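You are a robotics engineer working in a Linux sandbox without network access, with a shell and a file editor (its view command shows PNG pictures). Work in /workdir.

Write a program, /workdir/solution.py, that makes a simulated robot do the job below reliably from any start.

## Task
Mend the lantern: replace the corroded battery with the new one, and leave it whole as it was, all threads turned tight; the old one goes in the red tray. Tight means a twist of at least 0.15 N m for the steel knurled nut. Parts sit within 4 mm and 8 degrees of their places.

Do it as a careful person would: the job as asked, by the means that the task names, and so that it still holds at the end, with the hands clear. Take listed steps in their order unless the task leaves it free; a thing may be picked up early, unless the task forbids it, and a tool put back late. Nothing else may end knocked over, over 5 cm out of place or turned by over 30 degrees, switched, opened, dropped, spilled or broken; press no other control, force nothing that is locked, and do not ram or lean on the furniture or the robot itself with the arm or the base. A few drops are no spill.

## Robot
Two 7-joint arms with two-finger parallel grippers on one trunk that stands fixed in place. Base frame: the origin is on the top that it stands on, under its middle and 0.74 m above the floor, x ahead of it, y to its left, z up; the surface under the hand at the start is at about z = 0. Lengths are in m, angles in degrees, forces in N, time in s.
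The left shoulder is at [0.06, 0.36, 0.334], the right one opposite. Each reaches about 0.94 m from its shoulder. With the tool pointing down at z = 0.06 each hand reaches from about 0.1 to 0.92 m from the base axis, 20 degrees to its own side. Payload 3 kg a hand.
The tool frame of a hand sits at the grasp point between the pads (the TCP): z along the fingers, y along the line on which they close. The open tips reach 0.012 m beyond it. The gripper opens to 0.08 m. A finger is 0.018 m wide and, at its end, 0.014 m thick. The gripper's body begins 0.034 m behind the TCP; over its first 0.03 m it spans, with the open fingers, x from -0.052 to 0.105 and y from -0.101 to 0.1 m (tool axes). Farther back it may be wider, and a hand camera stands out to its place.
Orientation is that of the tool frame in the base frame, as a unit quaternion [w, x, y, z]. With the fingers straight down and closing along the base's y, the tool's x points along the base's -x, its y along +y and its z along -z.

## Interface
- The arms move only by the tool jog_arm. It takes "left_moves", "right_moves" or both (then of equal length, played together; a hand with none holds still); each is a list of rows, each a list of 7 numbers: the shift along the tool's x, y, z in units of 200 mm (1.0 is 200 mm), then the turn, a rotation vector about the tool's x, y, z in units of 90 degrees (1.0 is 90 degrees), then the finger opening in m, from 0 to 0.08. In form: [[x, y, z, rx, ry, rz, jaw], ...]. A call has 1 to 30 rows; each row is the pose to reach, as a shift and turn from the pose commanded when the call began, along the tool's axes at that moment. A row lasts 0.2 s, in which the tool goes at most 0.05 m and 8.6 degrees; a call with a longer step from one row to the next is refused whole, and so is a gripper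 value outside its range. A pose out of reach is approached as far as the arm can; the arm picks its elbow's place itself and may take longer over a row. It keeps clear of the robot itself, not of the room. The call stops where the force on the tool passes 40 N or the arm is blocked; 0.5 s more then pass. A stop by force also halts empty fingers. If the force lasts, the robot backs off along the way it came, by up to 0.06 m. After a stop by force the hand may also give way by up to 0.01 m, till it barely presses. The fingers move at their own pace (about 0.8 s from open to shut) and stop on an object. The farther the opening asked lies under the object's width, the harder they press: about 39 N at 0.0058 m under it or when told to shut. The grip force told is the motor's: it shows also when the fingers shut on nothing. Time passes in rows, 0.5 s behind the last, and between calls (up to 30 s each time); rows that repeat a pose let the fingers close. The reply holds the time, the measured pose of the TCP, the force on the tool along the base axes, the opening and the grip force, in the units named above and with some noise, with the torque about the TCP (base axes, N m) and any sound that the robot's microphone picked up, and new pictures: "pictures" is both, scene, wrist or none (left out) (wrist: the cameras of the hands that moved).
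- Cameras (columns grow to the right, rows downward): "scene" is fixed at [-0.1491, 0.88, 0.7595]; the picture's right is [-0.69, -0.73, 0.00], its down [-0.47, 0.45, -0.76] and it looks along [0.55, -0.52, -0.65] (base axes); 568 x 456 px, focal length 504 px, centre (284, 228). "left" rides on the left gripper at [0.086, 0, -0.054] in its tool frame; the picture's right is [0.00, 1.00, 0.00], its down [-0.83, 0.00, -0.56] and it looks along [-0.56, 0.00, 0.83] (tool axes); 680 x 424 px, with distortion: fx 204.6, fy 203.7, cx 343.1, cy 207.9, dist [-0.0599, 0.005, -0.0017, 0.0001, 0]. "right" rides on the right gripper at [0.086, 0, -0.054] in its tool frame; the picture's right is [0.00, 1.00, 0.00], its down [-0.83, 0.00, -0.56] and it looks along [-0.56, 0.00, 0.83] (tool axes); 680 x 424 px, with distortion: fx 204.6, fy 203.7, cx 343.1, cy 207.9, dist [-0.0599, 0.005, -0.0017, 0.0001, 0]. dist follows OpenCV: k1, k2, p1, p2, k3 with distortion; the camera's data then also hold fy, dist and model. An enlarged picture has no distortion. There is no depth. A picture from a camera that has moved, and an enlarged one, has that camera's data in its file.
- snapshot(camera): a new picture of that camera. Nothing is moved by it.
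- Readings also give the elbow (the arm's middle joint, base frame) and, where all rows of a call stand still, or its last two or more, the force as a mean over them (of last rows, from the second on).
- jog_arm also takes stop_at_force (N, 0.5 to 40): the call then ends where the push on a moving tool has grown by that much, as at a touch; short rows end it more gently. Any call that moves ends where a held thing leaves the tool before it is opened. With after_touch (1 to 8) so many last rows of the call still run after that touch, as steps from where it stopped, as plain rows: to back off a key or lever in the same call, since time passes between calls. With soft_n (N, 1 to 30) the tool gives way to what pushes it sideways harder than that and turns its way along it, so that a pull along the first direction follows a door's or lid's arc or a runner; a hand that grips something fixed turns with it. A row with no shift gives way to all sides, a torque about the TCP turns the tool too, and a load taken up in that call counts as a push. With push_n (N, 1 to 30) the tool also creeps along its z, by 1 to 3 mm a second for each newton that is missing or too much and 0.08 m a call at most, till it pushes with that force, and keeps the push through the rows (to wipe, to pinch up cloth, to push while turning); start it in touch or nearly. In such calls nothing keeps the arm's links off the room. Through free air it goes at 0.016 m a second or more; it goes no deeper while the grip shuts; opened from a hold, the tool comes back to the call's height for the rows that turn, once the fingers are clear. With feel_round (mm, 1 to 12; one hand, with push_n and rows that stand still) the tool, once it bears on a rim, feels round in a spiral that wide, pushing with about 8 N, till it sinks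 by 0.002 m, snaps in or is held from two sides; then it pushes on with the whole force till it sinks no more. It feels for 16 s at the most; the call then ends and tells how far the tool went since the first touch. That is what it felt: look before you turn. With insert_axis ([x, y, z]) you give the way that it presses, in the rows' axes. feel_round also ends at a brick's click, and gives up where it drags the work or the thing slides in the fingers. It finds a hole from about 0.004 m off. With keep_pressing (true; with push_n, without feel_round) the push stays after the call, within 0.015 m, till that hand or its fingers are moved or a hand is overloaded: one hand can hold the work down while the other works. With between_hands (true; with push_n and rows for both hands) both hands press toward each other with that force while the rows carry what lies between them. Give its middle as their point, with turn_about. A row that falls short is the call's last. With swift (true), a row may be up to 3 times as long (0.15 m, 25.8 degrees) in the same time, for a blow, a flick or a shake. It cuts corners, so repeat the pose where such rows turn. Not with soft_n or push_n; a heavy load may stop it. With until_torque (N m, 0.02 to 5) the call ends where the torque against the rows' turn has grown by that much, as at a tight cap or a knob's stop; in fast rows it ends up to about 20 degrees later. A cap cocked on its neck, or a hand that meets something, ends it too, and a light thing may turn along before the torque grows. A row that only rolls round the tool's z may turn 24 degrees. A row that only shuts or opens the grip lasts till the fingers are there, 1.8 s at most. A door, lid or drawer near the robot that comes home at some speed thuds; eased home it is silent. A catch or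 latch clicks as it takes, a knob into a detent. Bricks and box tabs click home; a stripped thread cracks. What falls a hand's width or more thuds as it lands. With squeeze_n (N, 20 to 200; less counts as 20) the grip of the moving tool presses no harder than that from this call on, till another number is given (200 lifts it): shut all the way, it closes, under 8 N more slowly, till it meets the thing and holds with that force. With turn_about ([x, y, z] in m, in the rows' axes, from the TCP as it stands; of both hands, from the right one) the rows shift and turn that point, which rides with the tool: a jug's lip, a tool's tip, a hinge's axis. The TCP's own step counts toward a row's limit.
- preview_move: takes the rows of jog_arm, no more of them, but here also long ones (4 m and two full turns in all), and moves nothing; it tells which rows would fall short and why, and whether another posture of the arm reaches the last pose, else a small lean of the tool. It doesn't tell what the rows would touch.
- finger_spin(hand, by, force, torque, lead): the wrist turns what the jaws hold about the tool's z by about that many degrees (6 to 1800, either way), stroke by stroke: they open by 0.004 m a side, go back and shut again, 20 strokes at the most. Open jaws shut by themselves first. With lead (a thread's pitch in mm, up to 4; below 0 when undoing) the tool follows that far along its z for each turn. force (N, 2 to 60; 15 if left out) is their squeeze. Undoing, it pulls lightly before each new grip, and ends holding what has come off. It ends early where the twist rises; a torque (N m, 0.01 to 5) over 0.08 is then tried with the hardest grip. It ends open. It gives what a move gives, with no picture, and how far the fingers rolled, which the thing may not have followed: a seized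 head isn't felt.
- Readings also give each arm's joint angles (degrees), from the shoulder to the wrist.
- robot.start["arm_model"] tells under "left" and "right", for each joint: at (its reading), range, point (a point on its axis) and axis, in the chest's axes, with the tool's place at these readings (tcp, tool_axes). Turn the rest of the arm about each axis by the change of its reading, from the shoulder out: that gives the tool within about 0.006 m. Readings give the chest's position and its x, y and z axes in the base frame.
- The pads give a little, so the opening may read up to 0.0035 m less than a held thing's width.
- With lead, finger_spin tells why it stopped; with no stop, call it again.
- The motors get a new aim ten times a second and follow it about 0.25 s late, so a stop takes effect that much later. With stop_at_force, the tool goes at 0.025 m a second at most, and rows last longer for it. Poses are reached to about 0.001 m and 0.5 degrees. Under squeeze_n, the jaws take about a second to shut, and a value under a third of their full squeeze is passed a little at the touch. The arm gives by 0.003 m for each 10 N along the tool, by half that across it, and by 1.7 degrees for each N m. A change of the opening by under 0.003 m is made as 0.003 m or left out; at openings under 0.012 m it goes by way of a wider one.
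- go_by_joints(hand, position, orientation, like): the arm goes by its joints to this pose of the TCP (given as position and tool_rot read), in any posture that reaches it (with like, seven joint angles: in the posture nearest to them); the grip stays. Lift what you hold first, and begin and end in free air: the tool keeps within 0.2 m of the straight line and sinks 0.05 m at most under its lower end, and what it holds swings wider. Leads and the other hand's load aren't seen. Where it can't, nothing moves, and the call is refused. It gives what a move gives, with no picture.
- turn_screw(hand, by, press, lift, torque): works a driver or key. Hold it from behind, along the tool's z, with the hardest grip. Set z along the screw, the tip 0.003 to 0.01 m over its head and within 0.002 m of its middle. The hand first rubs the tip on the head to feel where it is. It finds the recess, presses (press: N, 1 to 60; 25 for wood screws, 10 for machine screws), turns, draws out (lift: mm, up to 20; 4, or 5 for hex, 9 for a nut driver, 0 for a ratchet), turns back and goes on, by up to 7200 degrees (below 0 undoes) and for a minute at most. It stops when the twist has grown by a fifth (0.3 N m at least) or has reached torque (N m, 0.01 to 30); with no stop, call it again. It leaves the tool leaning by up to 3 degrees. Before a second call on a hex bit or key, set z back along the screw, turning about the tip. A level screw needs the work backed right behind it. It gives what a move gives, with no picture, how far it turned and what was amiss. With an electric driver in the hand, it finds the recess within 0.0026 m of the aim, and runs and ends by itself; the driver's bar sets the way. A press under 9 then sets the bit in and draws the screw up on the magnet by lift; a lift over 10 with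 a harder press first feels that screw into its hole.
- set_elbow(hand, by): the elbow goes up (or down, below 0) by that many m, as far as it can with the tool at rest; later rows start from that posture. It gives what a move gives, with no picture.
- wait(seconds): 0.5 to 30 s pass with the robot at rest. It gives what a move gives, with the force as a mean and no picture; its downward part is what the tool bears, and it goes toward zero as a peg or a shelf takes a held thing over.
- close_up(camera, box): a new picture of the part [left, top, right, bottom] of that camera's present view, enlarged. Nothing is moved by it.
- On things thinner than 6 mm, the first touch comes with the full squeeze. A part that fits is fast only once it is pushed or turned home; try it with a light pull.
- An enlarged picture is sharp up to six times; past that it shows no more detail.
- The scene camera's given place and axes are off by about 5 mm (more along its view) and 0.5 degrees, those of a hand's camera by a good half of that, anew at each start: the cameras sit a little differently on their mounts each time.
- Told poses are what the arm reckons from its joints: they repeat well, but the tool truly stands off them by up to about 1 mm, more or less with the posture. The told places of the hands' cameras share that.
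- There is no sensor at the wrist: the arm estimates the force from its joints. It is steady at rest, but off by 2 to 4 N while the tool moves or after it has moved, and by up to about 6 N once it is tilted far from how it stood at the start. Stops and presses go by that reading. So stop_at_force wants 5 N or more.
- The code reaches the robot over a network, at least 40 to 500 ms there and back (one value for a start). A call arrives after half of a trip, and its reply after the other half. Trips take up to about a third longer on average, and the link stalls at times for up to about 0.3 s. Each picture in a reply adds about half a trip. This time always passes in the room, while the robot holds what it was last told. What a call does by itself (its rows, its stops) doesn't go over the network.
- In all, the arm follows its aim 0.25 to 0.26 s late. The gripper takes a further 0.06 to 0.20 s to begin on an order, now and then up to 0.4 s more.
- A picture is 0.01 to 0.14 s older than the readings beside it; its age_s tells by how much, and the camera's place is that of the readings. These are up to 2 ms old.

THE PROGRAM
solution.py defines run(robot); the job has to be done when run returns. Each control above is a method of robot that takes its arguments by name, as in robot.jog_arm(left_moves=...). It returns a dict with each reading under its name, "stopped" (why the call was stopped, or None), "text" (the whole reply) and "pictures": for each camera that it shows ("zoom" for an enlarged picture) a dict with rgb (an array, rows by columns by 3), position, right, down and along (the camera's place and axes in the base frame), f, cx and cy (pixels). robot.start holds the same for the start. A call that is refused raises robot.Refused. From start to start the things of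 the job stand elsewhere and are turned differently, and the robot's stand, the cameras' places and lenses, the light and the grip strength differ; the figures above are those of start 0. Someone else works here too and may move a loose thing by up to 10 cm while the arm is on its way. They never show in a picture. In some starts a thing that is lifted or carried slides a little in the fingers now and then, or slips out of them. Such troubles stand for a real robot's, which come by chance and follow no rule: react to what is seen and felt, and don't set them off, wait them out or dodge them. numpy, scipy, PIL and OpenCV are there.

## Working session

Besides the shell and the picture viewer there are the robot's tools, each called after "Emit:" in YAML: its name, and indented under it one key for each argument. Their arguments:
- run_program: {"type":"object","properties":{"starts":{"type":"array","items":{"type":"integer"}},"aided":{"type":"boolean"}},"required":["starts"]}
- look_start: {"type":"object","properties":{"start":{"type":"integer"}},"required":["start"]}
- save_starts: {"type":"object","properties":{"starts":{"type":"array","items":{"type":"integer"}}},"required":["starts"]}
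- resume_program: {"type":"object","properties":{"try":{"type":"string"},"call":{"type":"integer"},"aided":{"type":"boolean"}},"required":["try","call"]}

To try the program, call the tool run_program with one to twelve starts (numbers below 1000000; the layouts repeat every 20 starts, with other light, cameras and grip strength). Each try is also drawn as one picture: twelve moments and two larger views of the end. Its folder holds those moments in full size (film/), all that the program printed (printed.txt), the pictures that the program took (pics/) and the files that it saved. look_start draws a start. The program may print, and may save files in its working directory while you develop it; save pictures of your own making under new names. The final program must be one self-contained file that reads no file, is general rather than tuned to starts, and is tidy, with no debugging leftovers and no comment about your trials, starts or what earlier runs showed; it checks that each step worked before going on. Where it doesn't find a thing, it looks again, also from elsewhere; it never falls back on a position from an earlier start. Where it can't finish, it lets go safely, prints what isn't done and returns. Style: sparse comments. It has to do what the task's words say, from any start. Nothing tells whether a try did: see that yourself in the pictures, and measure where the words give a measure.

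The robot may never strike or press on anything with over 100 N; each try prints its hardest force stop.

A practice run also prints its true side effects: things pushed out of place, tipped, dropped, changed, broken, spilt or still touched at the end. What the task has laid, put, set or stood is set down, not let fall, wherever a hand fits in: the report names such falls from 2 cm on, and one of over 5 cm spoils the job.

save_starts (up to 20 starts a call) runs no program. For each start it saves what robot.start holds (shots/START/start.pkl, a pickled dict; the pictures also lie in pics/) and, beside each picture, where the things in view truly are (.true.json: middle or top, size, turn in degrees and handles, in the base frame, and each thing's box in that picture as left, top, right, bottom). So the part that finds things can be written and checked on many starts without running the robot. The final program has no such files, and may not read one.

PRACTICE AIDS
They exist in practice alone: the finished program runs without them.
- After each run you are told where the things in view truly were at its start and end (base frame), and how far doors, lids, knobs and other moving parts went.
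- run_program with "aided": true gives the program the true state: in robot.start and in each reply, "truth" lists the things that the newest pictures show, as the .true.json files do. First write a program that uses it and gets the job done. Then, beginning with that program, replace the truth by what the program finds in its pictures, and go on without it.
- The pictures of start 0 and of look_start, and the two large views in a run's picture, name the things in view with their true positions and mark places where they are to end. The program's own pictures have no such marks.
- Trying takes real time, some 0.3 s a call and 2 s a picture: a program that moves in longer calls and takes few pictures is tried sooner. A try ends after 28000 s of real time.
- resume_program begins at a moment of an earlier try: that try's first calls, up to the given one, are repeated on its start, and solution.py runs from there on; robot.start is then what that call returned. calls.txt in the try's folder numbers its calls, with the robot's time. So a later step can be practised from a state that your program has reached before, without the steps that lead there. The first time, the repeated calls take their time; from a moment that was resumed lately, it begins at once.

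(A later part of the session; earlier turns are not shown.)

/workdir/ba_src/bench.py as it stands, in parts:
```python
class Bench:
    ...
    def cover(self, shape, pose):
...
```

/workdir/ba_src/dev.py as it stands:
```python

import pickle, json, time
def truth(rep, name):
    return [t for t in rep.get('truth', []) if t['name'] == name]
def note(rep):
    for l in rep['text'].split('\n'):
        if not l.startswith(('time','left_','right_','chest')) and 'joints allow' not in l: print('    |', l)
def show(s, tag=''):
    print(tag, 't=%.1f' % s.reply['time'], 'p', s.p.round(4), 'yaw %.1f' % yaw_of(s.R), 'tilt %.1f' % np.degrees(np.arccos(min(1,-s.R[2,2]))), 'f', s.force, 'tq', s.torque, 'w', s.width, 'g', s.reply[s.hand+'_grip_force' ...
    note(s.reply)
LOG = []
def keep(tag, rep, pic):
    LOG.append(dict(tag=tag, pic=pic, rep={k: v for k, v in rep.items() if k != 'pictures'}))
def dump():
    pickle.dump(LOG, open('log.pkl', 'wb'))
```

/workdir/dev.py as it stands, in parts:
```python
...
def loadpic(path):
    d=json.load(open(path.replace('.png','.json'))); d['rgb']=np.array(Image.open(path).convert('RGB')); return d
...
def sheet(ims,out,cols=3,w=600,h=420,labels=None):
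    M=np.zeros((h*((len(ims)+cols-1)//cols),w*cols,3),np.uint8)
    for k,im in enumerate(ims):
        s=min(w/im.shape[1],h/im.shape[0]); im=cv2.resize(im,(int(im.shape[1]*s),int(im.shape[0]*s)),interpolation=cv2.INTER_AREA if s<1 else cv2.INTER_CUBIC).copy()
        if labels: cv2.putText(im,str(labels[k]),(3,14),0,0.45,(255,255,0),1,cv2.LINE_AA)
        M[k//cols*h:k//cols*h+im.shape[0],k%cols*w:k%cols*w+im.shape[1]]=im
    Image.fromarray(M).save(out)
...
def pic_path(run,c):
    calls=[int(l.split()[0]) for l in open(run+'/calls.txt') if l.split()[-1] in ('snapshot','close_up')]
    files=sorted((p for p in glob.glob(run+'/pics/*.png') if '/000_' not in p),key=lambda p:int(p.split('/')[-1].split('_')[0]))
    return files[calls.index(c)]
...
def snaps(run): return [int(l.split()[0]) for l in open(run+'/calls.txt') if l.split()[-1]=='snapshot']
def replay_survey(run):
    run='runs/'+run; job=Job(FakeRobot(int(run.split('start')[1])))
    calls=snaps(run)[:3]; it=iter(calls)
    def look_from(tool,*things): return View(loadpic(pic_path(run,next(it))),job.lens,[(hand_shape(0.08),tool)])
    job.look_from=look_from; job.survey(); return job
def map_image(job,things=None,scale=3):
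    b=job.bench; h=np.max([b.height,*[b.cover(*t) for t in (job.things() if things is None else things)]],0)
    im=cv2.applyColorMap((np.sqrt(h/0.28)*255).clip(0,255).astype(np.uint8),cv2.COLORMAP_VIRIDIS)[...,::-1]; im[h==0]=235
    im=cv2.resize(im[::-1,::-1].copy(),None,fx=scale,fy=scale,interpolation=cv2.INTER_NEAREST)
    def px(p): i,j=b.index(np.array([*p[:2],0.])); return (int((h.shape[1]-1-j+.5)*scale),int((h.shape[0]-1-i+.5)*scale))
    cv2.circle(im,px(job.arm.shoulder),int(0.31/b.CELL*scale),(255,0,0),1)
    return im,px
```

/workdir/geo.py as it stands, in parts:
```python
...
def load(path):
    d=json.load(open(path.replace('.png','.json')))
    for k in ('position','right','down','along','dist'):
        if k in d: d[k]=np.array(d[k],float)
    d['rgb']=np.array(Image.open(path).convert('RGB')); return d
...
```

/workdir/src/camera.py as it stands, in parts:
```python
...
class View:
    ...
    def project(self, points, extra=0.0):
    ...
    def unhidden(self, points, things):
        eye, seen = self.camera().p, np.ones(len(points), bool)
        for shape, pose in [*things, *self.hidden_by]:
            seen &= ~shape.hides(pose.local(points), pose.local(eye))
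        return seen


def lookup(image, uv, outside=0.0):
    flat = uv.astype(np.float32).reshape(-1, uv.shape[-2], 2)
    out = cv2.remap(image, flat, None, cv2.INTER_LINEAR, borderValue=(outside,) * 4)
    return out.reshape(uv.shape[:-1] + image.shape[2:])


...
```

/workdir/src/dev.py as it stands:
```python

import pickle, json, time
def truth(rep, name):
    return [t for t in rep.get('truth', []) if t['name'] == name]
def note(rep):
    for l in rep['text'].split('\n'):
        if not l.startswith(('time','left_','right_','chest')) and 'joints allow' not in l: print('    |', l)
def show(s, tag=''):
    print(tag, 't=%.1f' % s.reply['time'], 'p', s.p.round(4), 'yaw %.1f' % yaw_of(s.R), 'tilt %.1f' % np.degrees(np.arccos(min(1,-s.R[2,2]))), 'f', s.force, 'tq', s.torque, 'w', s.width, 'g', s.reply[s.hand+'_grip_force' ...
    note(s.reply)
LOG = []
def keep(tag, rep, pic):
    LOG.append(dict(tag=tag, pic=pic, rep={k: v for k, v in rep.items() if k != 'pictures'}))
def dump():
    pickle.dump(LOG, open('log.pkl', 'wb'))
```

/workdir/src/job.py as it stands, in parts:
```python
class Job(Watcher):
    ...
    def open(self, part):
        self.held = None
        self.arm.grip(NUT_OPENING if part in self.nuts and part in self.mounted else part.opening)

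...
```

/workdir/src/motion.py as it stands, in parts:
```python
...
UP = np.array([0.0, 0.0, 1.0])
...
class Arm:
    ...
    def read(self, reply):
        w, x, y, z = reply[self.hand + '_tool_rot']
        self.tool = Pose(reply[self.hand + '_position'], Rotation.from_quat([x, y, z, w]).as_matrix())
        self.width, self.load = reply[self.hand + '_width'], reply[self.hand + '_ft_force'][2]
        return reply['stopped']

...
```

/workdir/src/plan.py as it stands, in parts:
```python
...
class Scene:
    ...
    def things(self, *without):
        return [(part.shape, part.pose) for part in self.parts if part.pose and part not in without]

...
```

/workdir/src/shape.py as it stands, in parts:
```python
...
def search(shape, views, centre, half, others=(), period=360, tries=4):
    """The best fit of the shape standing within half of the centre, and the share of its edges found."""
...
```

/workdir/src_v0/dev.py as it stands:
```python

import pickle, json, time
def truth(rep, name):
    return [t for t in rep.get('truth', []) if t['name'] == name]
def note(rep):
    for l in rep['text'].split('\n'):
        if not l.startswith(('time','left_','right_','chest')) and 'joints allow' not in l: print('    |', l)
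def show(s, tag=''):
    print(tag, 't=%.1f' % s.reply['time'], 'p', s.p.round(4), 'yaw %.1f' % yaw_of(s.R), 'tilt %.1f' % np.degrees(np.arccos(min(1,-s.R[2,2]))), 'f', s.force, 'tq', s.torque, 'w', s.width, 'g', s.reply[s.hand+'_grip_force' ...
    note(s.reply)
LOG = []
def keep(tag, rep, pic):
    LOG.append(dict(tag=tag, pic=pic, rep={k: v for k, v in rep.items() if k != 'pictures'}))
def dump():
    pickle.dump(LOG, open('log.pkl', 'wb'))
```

View /workdir/start0/pics/000_scene.png

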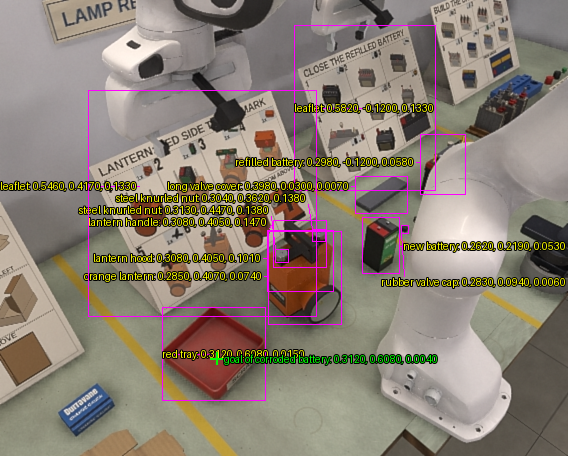

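```bash
cd /workdir && cp -r src src_v1 && cat src/x3.py && cat > t9.py <<'EOF'
from dev import *
def voxel(job, views, known, grow=True):
    b=job.bench
    filled=np.ones((b.LEVELS,*b.cells.shape[:2]),bool)
    explained = np.max([b.cover(*t) for t in known], 0) > 0
    near = ndimage.binary_dilation(explained, iterations=14)
    explained[near] |= ~np.any([v.unhidden(b.cells[near], known) for v in views[:3]], 0)
    filled[:, ndimage.distance_transform_edt(~explained) < 4] = False
    filled[:, np.linalg.norm((b.cells - job.arm.shoulder)[..., :2], axis=2) < 0.12] = False
    filled[:, b.cells[...,0] < 0.12] = False
    for view in views:
        for k,layer in enumerate(filled):
            if k: layer &= ndimage.binary_dilation(filled[k-1]) if grow else filled[k-1]
            if layer.any(): layer[layer]=lookup(view.bare, view.project(b.cells[layer]+UP*k*b.LEVEL))<0.55
    b.height=(filled*(np.arange(b.LEVELS)[:,None,None]+1)).max(0).astype(np.float32)*b.LEVEL
ims=[];labels=[]
for run in sys.argv[1:]:
    job=replay_survey(run); known=job.things(); r='runs/'+run
    views=[View(loadpic(pic_path(r,c)),job.lens) for c in snaps(r)]
    ims.append(map_image(job,[],2)[0]); labels.append(run+' old')
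    for g in (False,True):
        t=time.time(); voxel(job,views,known,g); ims.append(map_image(job,[],2)[0]); labels.append('%d views grow %s %.1fs'%(len(views),g,time.time()-t))
sheet(ims,'v/m.png',3,442,290,labels)
EOF
python3 t9.py 021_start12 020_start2 020_start4
```

```text
def run(robot):
    Arm(robot, 'right').go(Pose([0.36, -0.42, 0.42], down(0)), arc=True)
    job = Job(robot); arm = job.arm
    S = arm.shoulder * [1, 1, 0]
    for x, y, z, yaw, pitch in ((0.28, 0.22, 0.33, 30, 25), (0.3, -0.06, 0.33, -15, 25), (0.41, 0.04, 0.36, -175, 0), (0.5, 0.0, 0.36, 0, 0), (0.3, -0.25, 0.3, -90, 10), (0.26, 0.33, 0.3, 90, 10)):
        job.look_from(Pose(S + [x, y, z], down(yaw, pitch)))
    # hand limits: lower tilted till touch on a free place
    arm.jaw = 0.03
    for yaw, pitch in ((-50, 30), (-50, 45), (130, -45), (130, -60), (130, -75)):
        R = down(yaw, pitch)
        low = -(hand_points(0.03) @ R[2]).min()
        t = Pose([0.17, 0.22, low], R)
        arm.go(arm.aim.at_least(0.2), t.at_least(0.2), t.raised(0.03), arc=True)
        try:
            hit = arm.go(t.raised(-0.025), step=0.002, stop_at_force=5)
        except Trouble as e: hit = str(e)[:80]
        print(yaw, pitch, 'model %.4f' % low, 'touch', hit, arm.tool.p.round(4))
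        arm.go(arm.aim.raised(0.03))
    arm.go(arm.aim.at_least(0.3), Pose([0.3, 0.1, 0.3], down(-60)), arc=True)
    for yaw in (-140, -50, 40):
        out = []
        for x, y in ((0.2, 0.03), (0.17, 0.03), (0.14, 0.03), (0.11, 0.03), (0.08, 0.03)):
            goal = Pose([x, y, 0.015], down(yaw))
            rep = robot.preview_move(left_moves=[arm.row(p, 0.04) for p in (Pose([0.3, 0.1, 0.3], down(yaw)), goal.at_least(0.2), goal.at_least(0.12), goal.at_least(0.08), goal.at_least(0.05), goal)])
            out.append(rep['text'].replace('\n', ' ')[:110])
        print(yaw, *out, sep='\n  ', file=open('prev.txt', 'a'))
```

View /workdir/v/m.png

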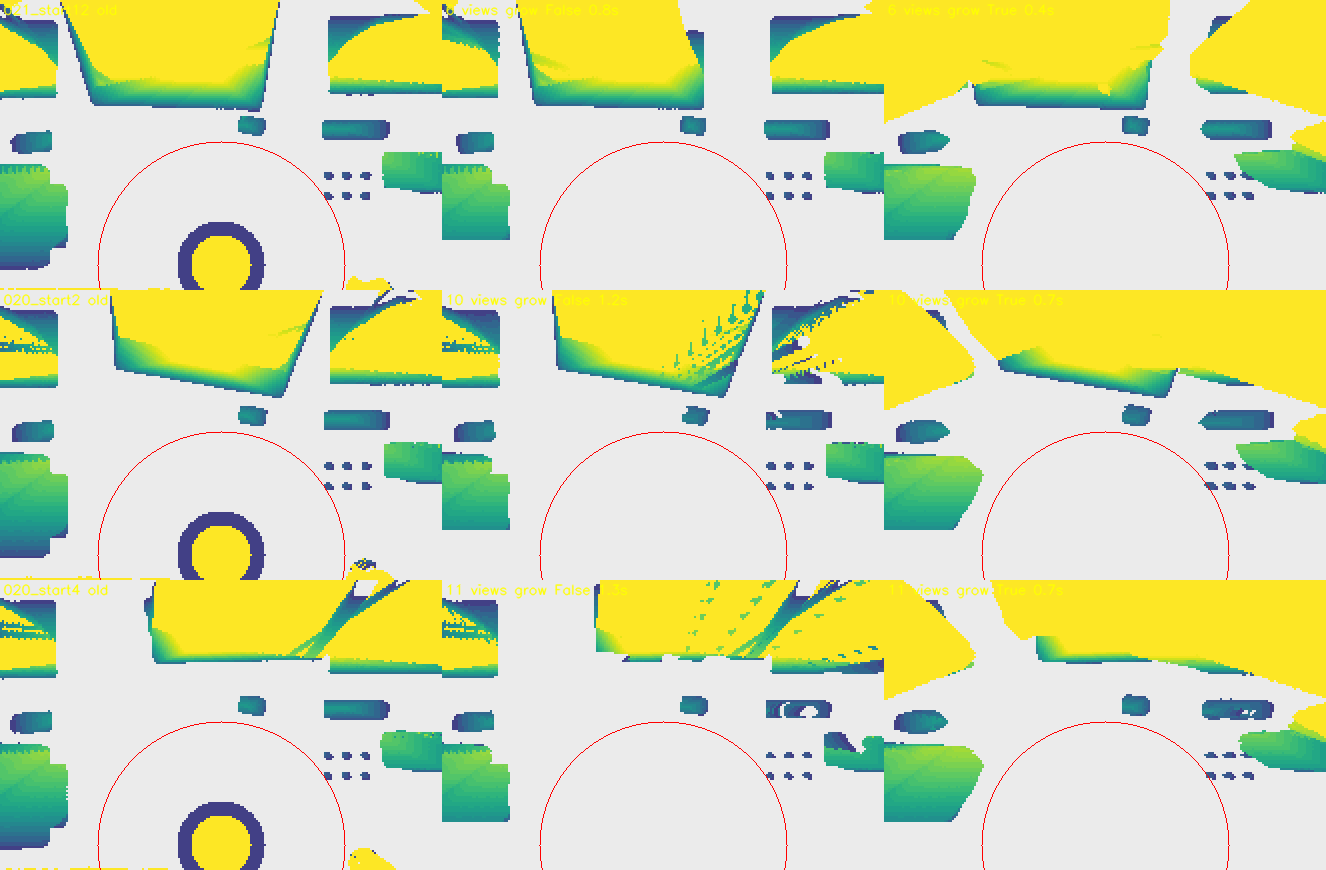

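```bash
cd /workdir && cat > t9.py <<'EOF'
from dev import *
ims=[];labels=[]
for run in ('020_start0','020_start8','019_start1'):
    r='runs/'+run
    F=[f for f in pickle.load(open(r+'/fits.pkl','rb')) if f['shape']=='BATTERY']
    seen=[]
    for f in F:
        if f['call'] not in seen: seen.append(f['call'])
    print(run,seen)
    for c in seen[1:5]:
        ims.append(loadpic(pic_path(r,c))['rgb']); labels.append(f'{run} {c}')
sheet(ims,'v/m.png',4,400,250,labels)
EOF
python3 t9.py; python3 - <<'EOF'
import json
for t in json.load(open('/workdir/shots/0/pics/000_scene.true.json')) if False else []: pass
import glob
f=glob.glob('/workdir/shots/0/**/*scene*.true.json',recursive=True)[0]
d=json.load(open(f)); d=d if isinstance(d,list) else d.get('things',d)
for t in d: print({k:v for k,v in t.items() if k not in('box','handles')})
EOF
```

```text
020_start0 [181, 192, 194, 203, 205, 209, 220, 224, 235, 239, 242, 250]
020_start8 [181, 191, 197, 201, 208, 210, 219, 221, 225, 228, 236]
019_start1 [181, 192, 194, 203, 205, 209, 212, 220]
{'name': 'orange lantern', 'centre': [0.285, 0.407, 0.074], 'size': [0.104, 0.104, 0.147], 'yaw': -96.0, 'tilt': 0, 'foot_top_z': [0.0, 0.147]}
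{'name': 'new battery', 'centre': [0.262, 0.219, 0.053], 'size': [0.047, 0.047, 0.106], 'yaw': -92.0, 'tilt': 0, 'foot_top_z': [0.0, 0.106]}
{'name': 'lantern hood', 'centre': [0.308, 0.405, 0.101], 'size': [0.106, 0.058, 0.047], 'yaw': -96.0, 'tilt': 0, 'foot_top_z': [0.078, 0.125]}
{'name': 'lantern handle', 'centre': [0.308, 0.405, 0.147], 'size': [0.104, 0.084, 0.044], 'yaw': -96.0, 'tilt': 0, 'foot_top_z': [0.125, 0.169]}
{'name': 'steel knurled nut', 'centre': [0.313, 0.447, 0.138], 'size': [0.022, 0.022, 0.014], 'yaw': -96.0, 'tilt': 0, 'foot_top_z': [0.131, 0.145]}
{'name': 'steel knurled nut', 'centre': [0.304, 0.362, 0.138], 'size': [0.022, 0.022, 0.014], 'yaw': -96.0, 'tilt': 0, 'foot_top_z': [0.131, 0.145]}
{'name': 'scrap tray', 'top': [0.312, 0.608, 0.004], 'size': [0.124, 0.124], 'yaw': -81.0}
{'name': 'leaflet', 'centre': [0.582, -0.12, 0.133], 'size': [0.42, 0.193, 0.265], 'yaw': -90.0, 'tilt': 0, 'foot_top_z': [0.0, 0.265]}
{'name': 'long valve cover', 'centre': [0.398, 0.03, 0.007], 'size': [0.147, 0.044, 0.015], 'yaw': -90.0, 'tilt': 0, 'foot_top_z': [0.0, 0.015]}
{'name': 'leaflet', 'centre': [0.546, 0.417, 0.133], 'size': [0.42, 0.193, 0.265], 'yaw': -90.0, 'tilt': 0, 'foot_top_z': [0.0, 0.265]}
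{'name': 'red tray', 'centre': [0.312, 0.608, 0.015], 'size': [0.13, 0.13, 0.03], 'yaw': -81.0, 'tilt': 0, 'foot_top_z': [0.0, 0.03]}
{'name': 'refilled battery', 'centre': [0.298, -0.12, 0.058], 'size': [0.15, 0.087, 0.115], 'yaw': -90.0, 'tilt': 0, 'foot_top_z': [0.0, 0.115]}
{'name': 'rubber valve cap', 'centre': [0.283, 0.002, 0.006], 'size': [0.014, 0.014, 0.011], 'yaw': -90.0, 'tilt': 0, 'foot_top_z': [0.0, 0.011]}
{'name': 'rubber valve cap', 'centre': [0.283, 0.048, 0.006], 'size': [0.014, 0.014, 0.011], 'yaw': -90.0, 'tilt': 0, 'foot_top_z': [0.0, 0.011]}
{'name': 'rubber valve cap', 'centre': [0.283, 0.094, 0.006], 'size': [0.014, 0.014, 0.011], 'yaw': -90.0, 'tilt': 0, 'foot_top_z': [0.0, 0.011]}
```

View /workdir/v/m.png

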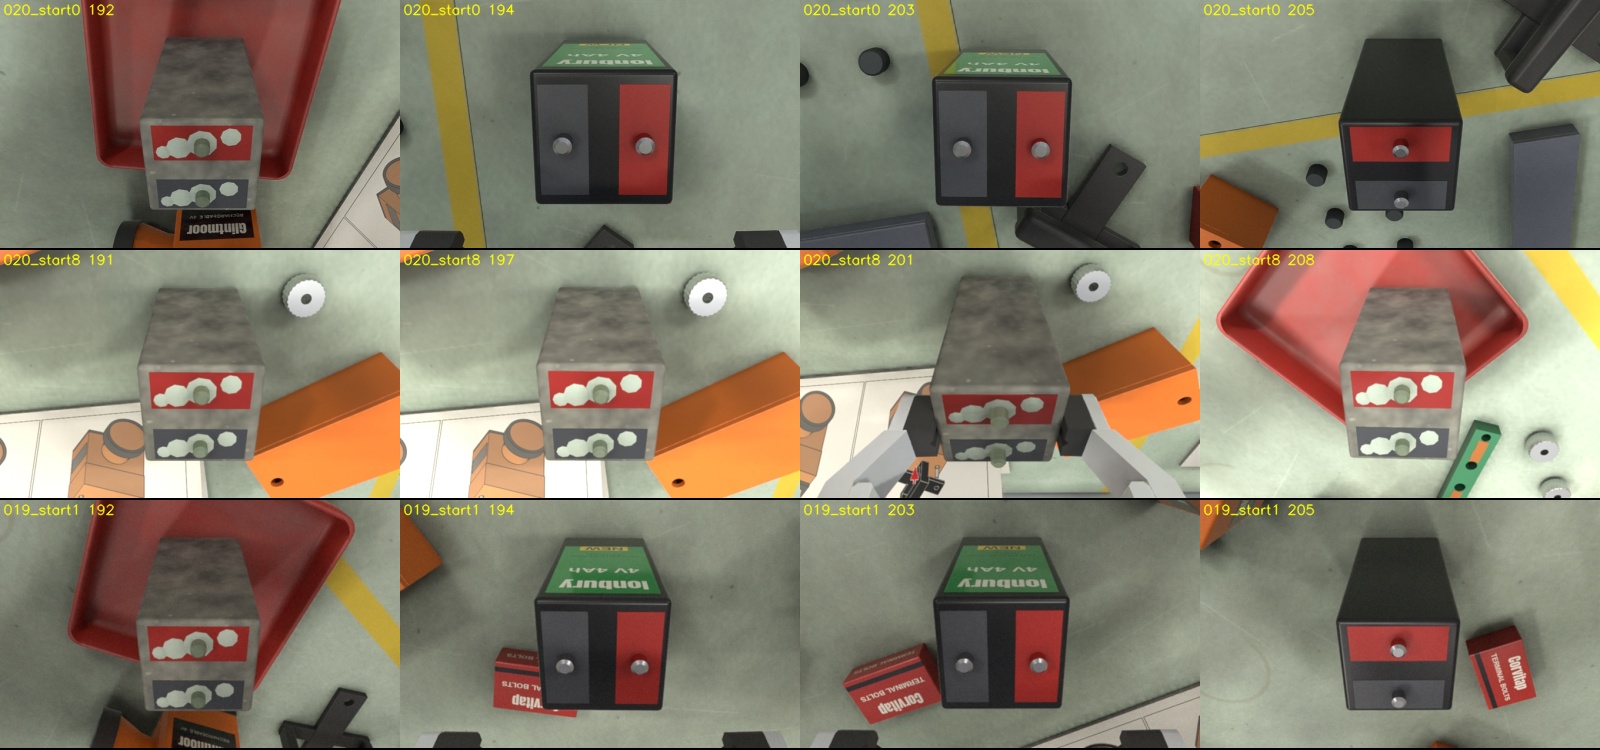

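```bash
cd /workdir && python3 - <<'EOF'
import re,glob
for d in sorted(glob.glob('runs/020_start*'))+sorted(glob.glob('runs/019*')):
    L=open(d+'/trace.txt').read().split('\n'); out=[]
    for i,l in enumerate(L):
        if l.startswith('WRENCH'):
            J=[x for x in L[i:i+14] if ' jog' in x][:4]
            try:
                z=[float(re.search(r'\[([^\]]*)\] yaw',x).group(1).split(',')[2]) for x in J]; f=[float(re.search(r' f \[([^\]]*)\]',x).group(1).split(',')[2]) for x in J]
                out.append('%.0f>%.0f>%.0f(%.1f)%s'%(f[1],f[2],f[3],(z[1]-z[2])*1e3,'!' if 'STOP' in J[2] else ''))
            except Exception as e: pass
    print(d[5:],*out[:7])
EOF
grep -n "40\b.*STOP\|STOP.*40" runs/020_start15/trace.txt | cut -c1-220 | head -5
```

```text
020_start0 -1>24>25(1.5) -1>21>22(2.0) -1>24>24(1.8) -1>22>25(1.6) -1>24>23(1.7) -0>23>23(1.5)
020_start10 2>28>29(1.7) 3>24>27(2.1)
020_start11 1>24>23(2.2) 0>24>23(2.0) -0>25>23(1.2) 0>25>20(1.2)
020_start12 1>21>25(1.8) -1>26>24(1.1) -2>22>23(1.9) -2>24>26(1.8) 0>23>25(1.4) -1>25>24(1.3) -0>26>22(2.0)
020_start13 -0>24>21(1.6) 0>24>23(2.2) -1>23>22(2.0) -1>22>22(1.8) 1>25>23(1.9)
020_start14 -1>24>22(1.6) 0>24>24(2.0) -2>25>25(1.4) -1>24>26(2.0) -1>29>27(1.9) -1>27>26(1.1)
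020_start15 1>26>27(1.4) 1>3>2(1.6)! 1>26>27(1.4)
020_start2 1>24>25(2.0) -1>24>25(1.9)
020_start4 -1>22>23(1.6) -1>23>24(1.3) -2>22>21(1.4) -1>24>20(2.0) -2>23>23(2.0) -0>25>22(1.2)
020_start6 -2>21>21(1.9) 1>23>21(1.9)
020_start8 2>27>23(1.8) 3>25>25(1.4) 2>24>24(1.8) 2>26>24(2.3) 2>26>25(2.2)
020_start9 1>26>26(1.4) 1>25>25(1.5) 0>24>28(1.9) 0>25>26(2.1) 1>25>26(1.2) 0>24>23(1.3)
019_start1 0>24>26(1.3) 0>23>22(1.7) 1>25>28(1.5) 2>25>26(1.6) 1>23>24(1.8) 1>25>24(1.2)
019_start3 0>22>20(2.6) -2>21>19(1.6) -1>20>21(1.9) -1>20>19(1.9) -2>22>20(1.9) -1>22>21(1.9)
191:  #92 t240 jog3  [0.3799, 0.3669, 0.145] yaw -120.9 tilt 0.3 f [1.6, 0.9, 2.6] tz -0.09 w 0.0208 STOP stopped in row 3 (left hand): the force on the tool passed i stops so far: 1, the hardest at 40 N
321:  #150 t396 jog18 {'stop_at_force': 6} [0.3395, 0.1501, 0.0161] yaw -79.9 tilt 0.0 f [1.1, -0.4, 0.3] tz -0.05 w 0.021 STOP stopped in row 18 (left hand): the force on the tool changed stops so far: 1, the hardest at
343:  #162 t425 jog18 {'stop_at_force': 6} [0.4214, 0.6906, 0.0381] yaw 89.8 tilt 0.0 f [1.7, -0.9, 0.8] tz -0.06 w 0.016 STOP stopped in row 18 (left hand): the force on the tool changed stops so far: 1, the hardest at 
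366:  #174 t459 jog18 {'stop_at_force': 6} [0.1409, 0.0495, 0.0407] yaw -139.8 tilt 0.3 f [0.9, -1.4, -0.8] tz -0.03 w 0.058 STOP stopped in row 18 (left hand): the force on the tool changed stops so far: 1, the hardest 
387:  #186 t487 jog18 {'stop_at_force': 6} [0.1195, 0.6699, 0.0151] yaw 40.2 tilt 0.2 f [1.2, -1.5, 1.9] tz 0.0 w 0.0195 STOP stopped in row 18 (left hand): the force on the tool changed stops so far: 1, the hardest at 4
```

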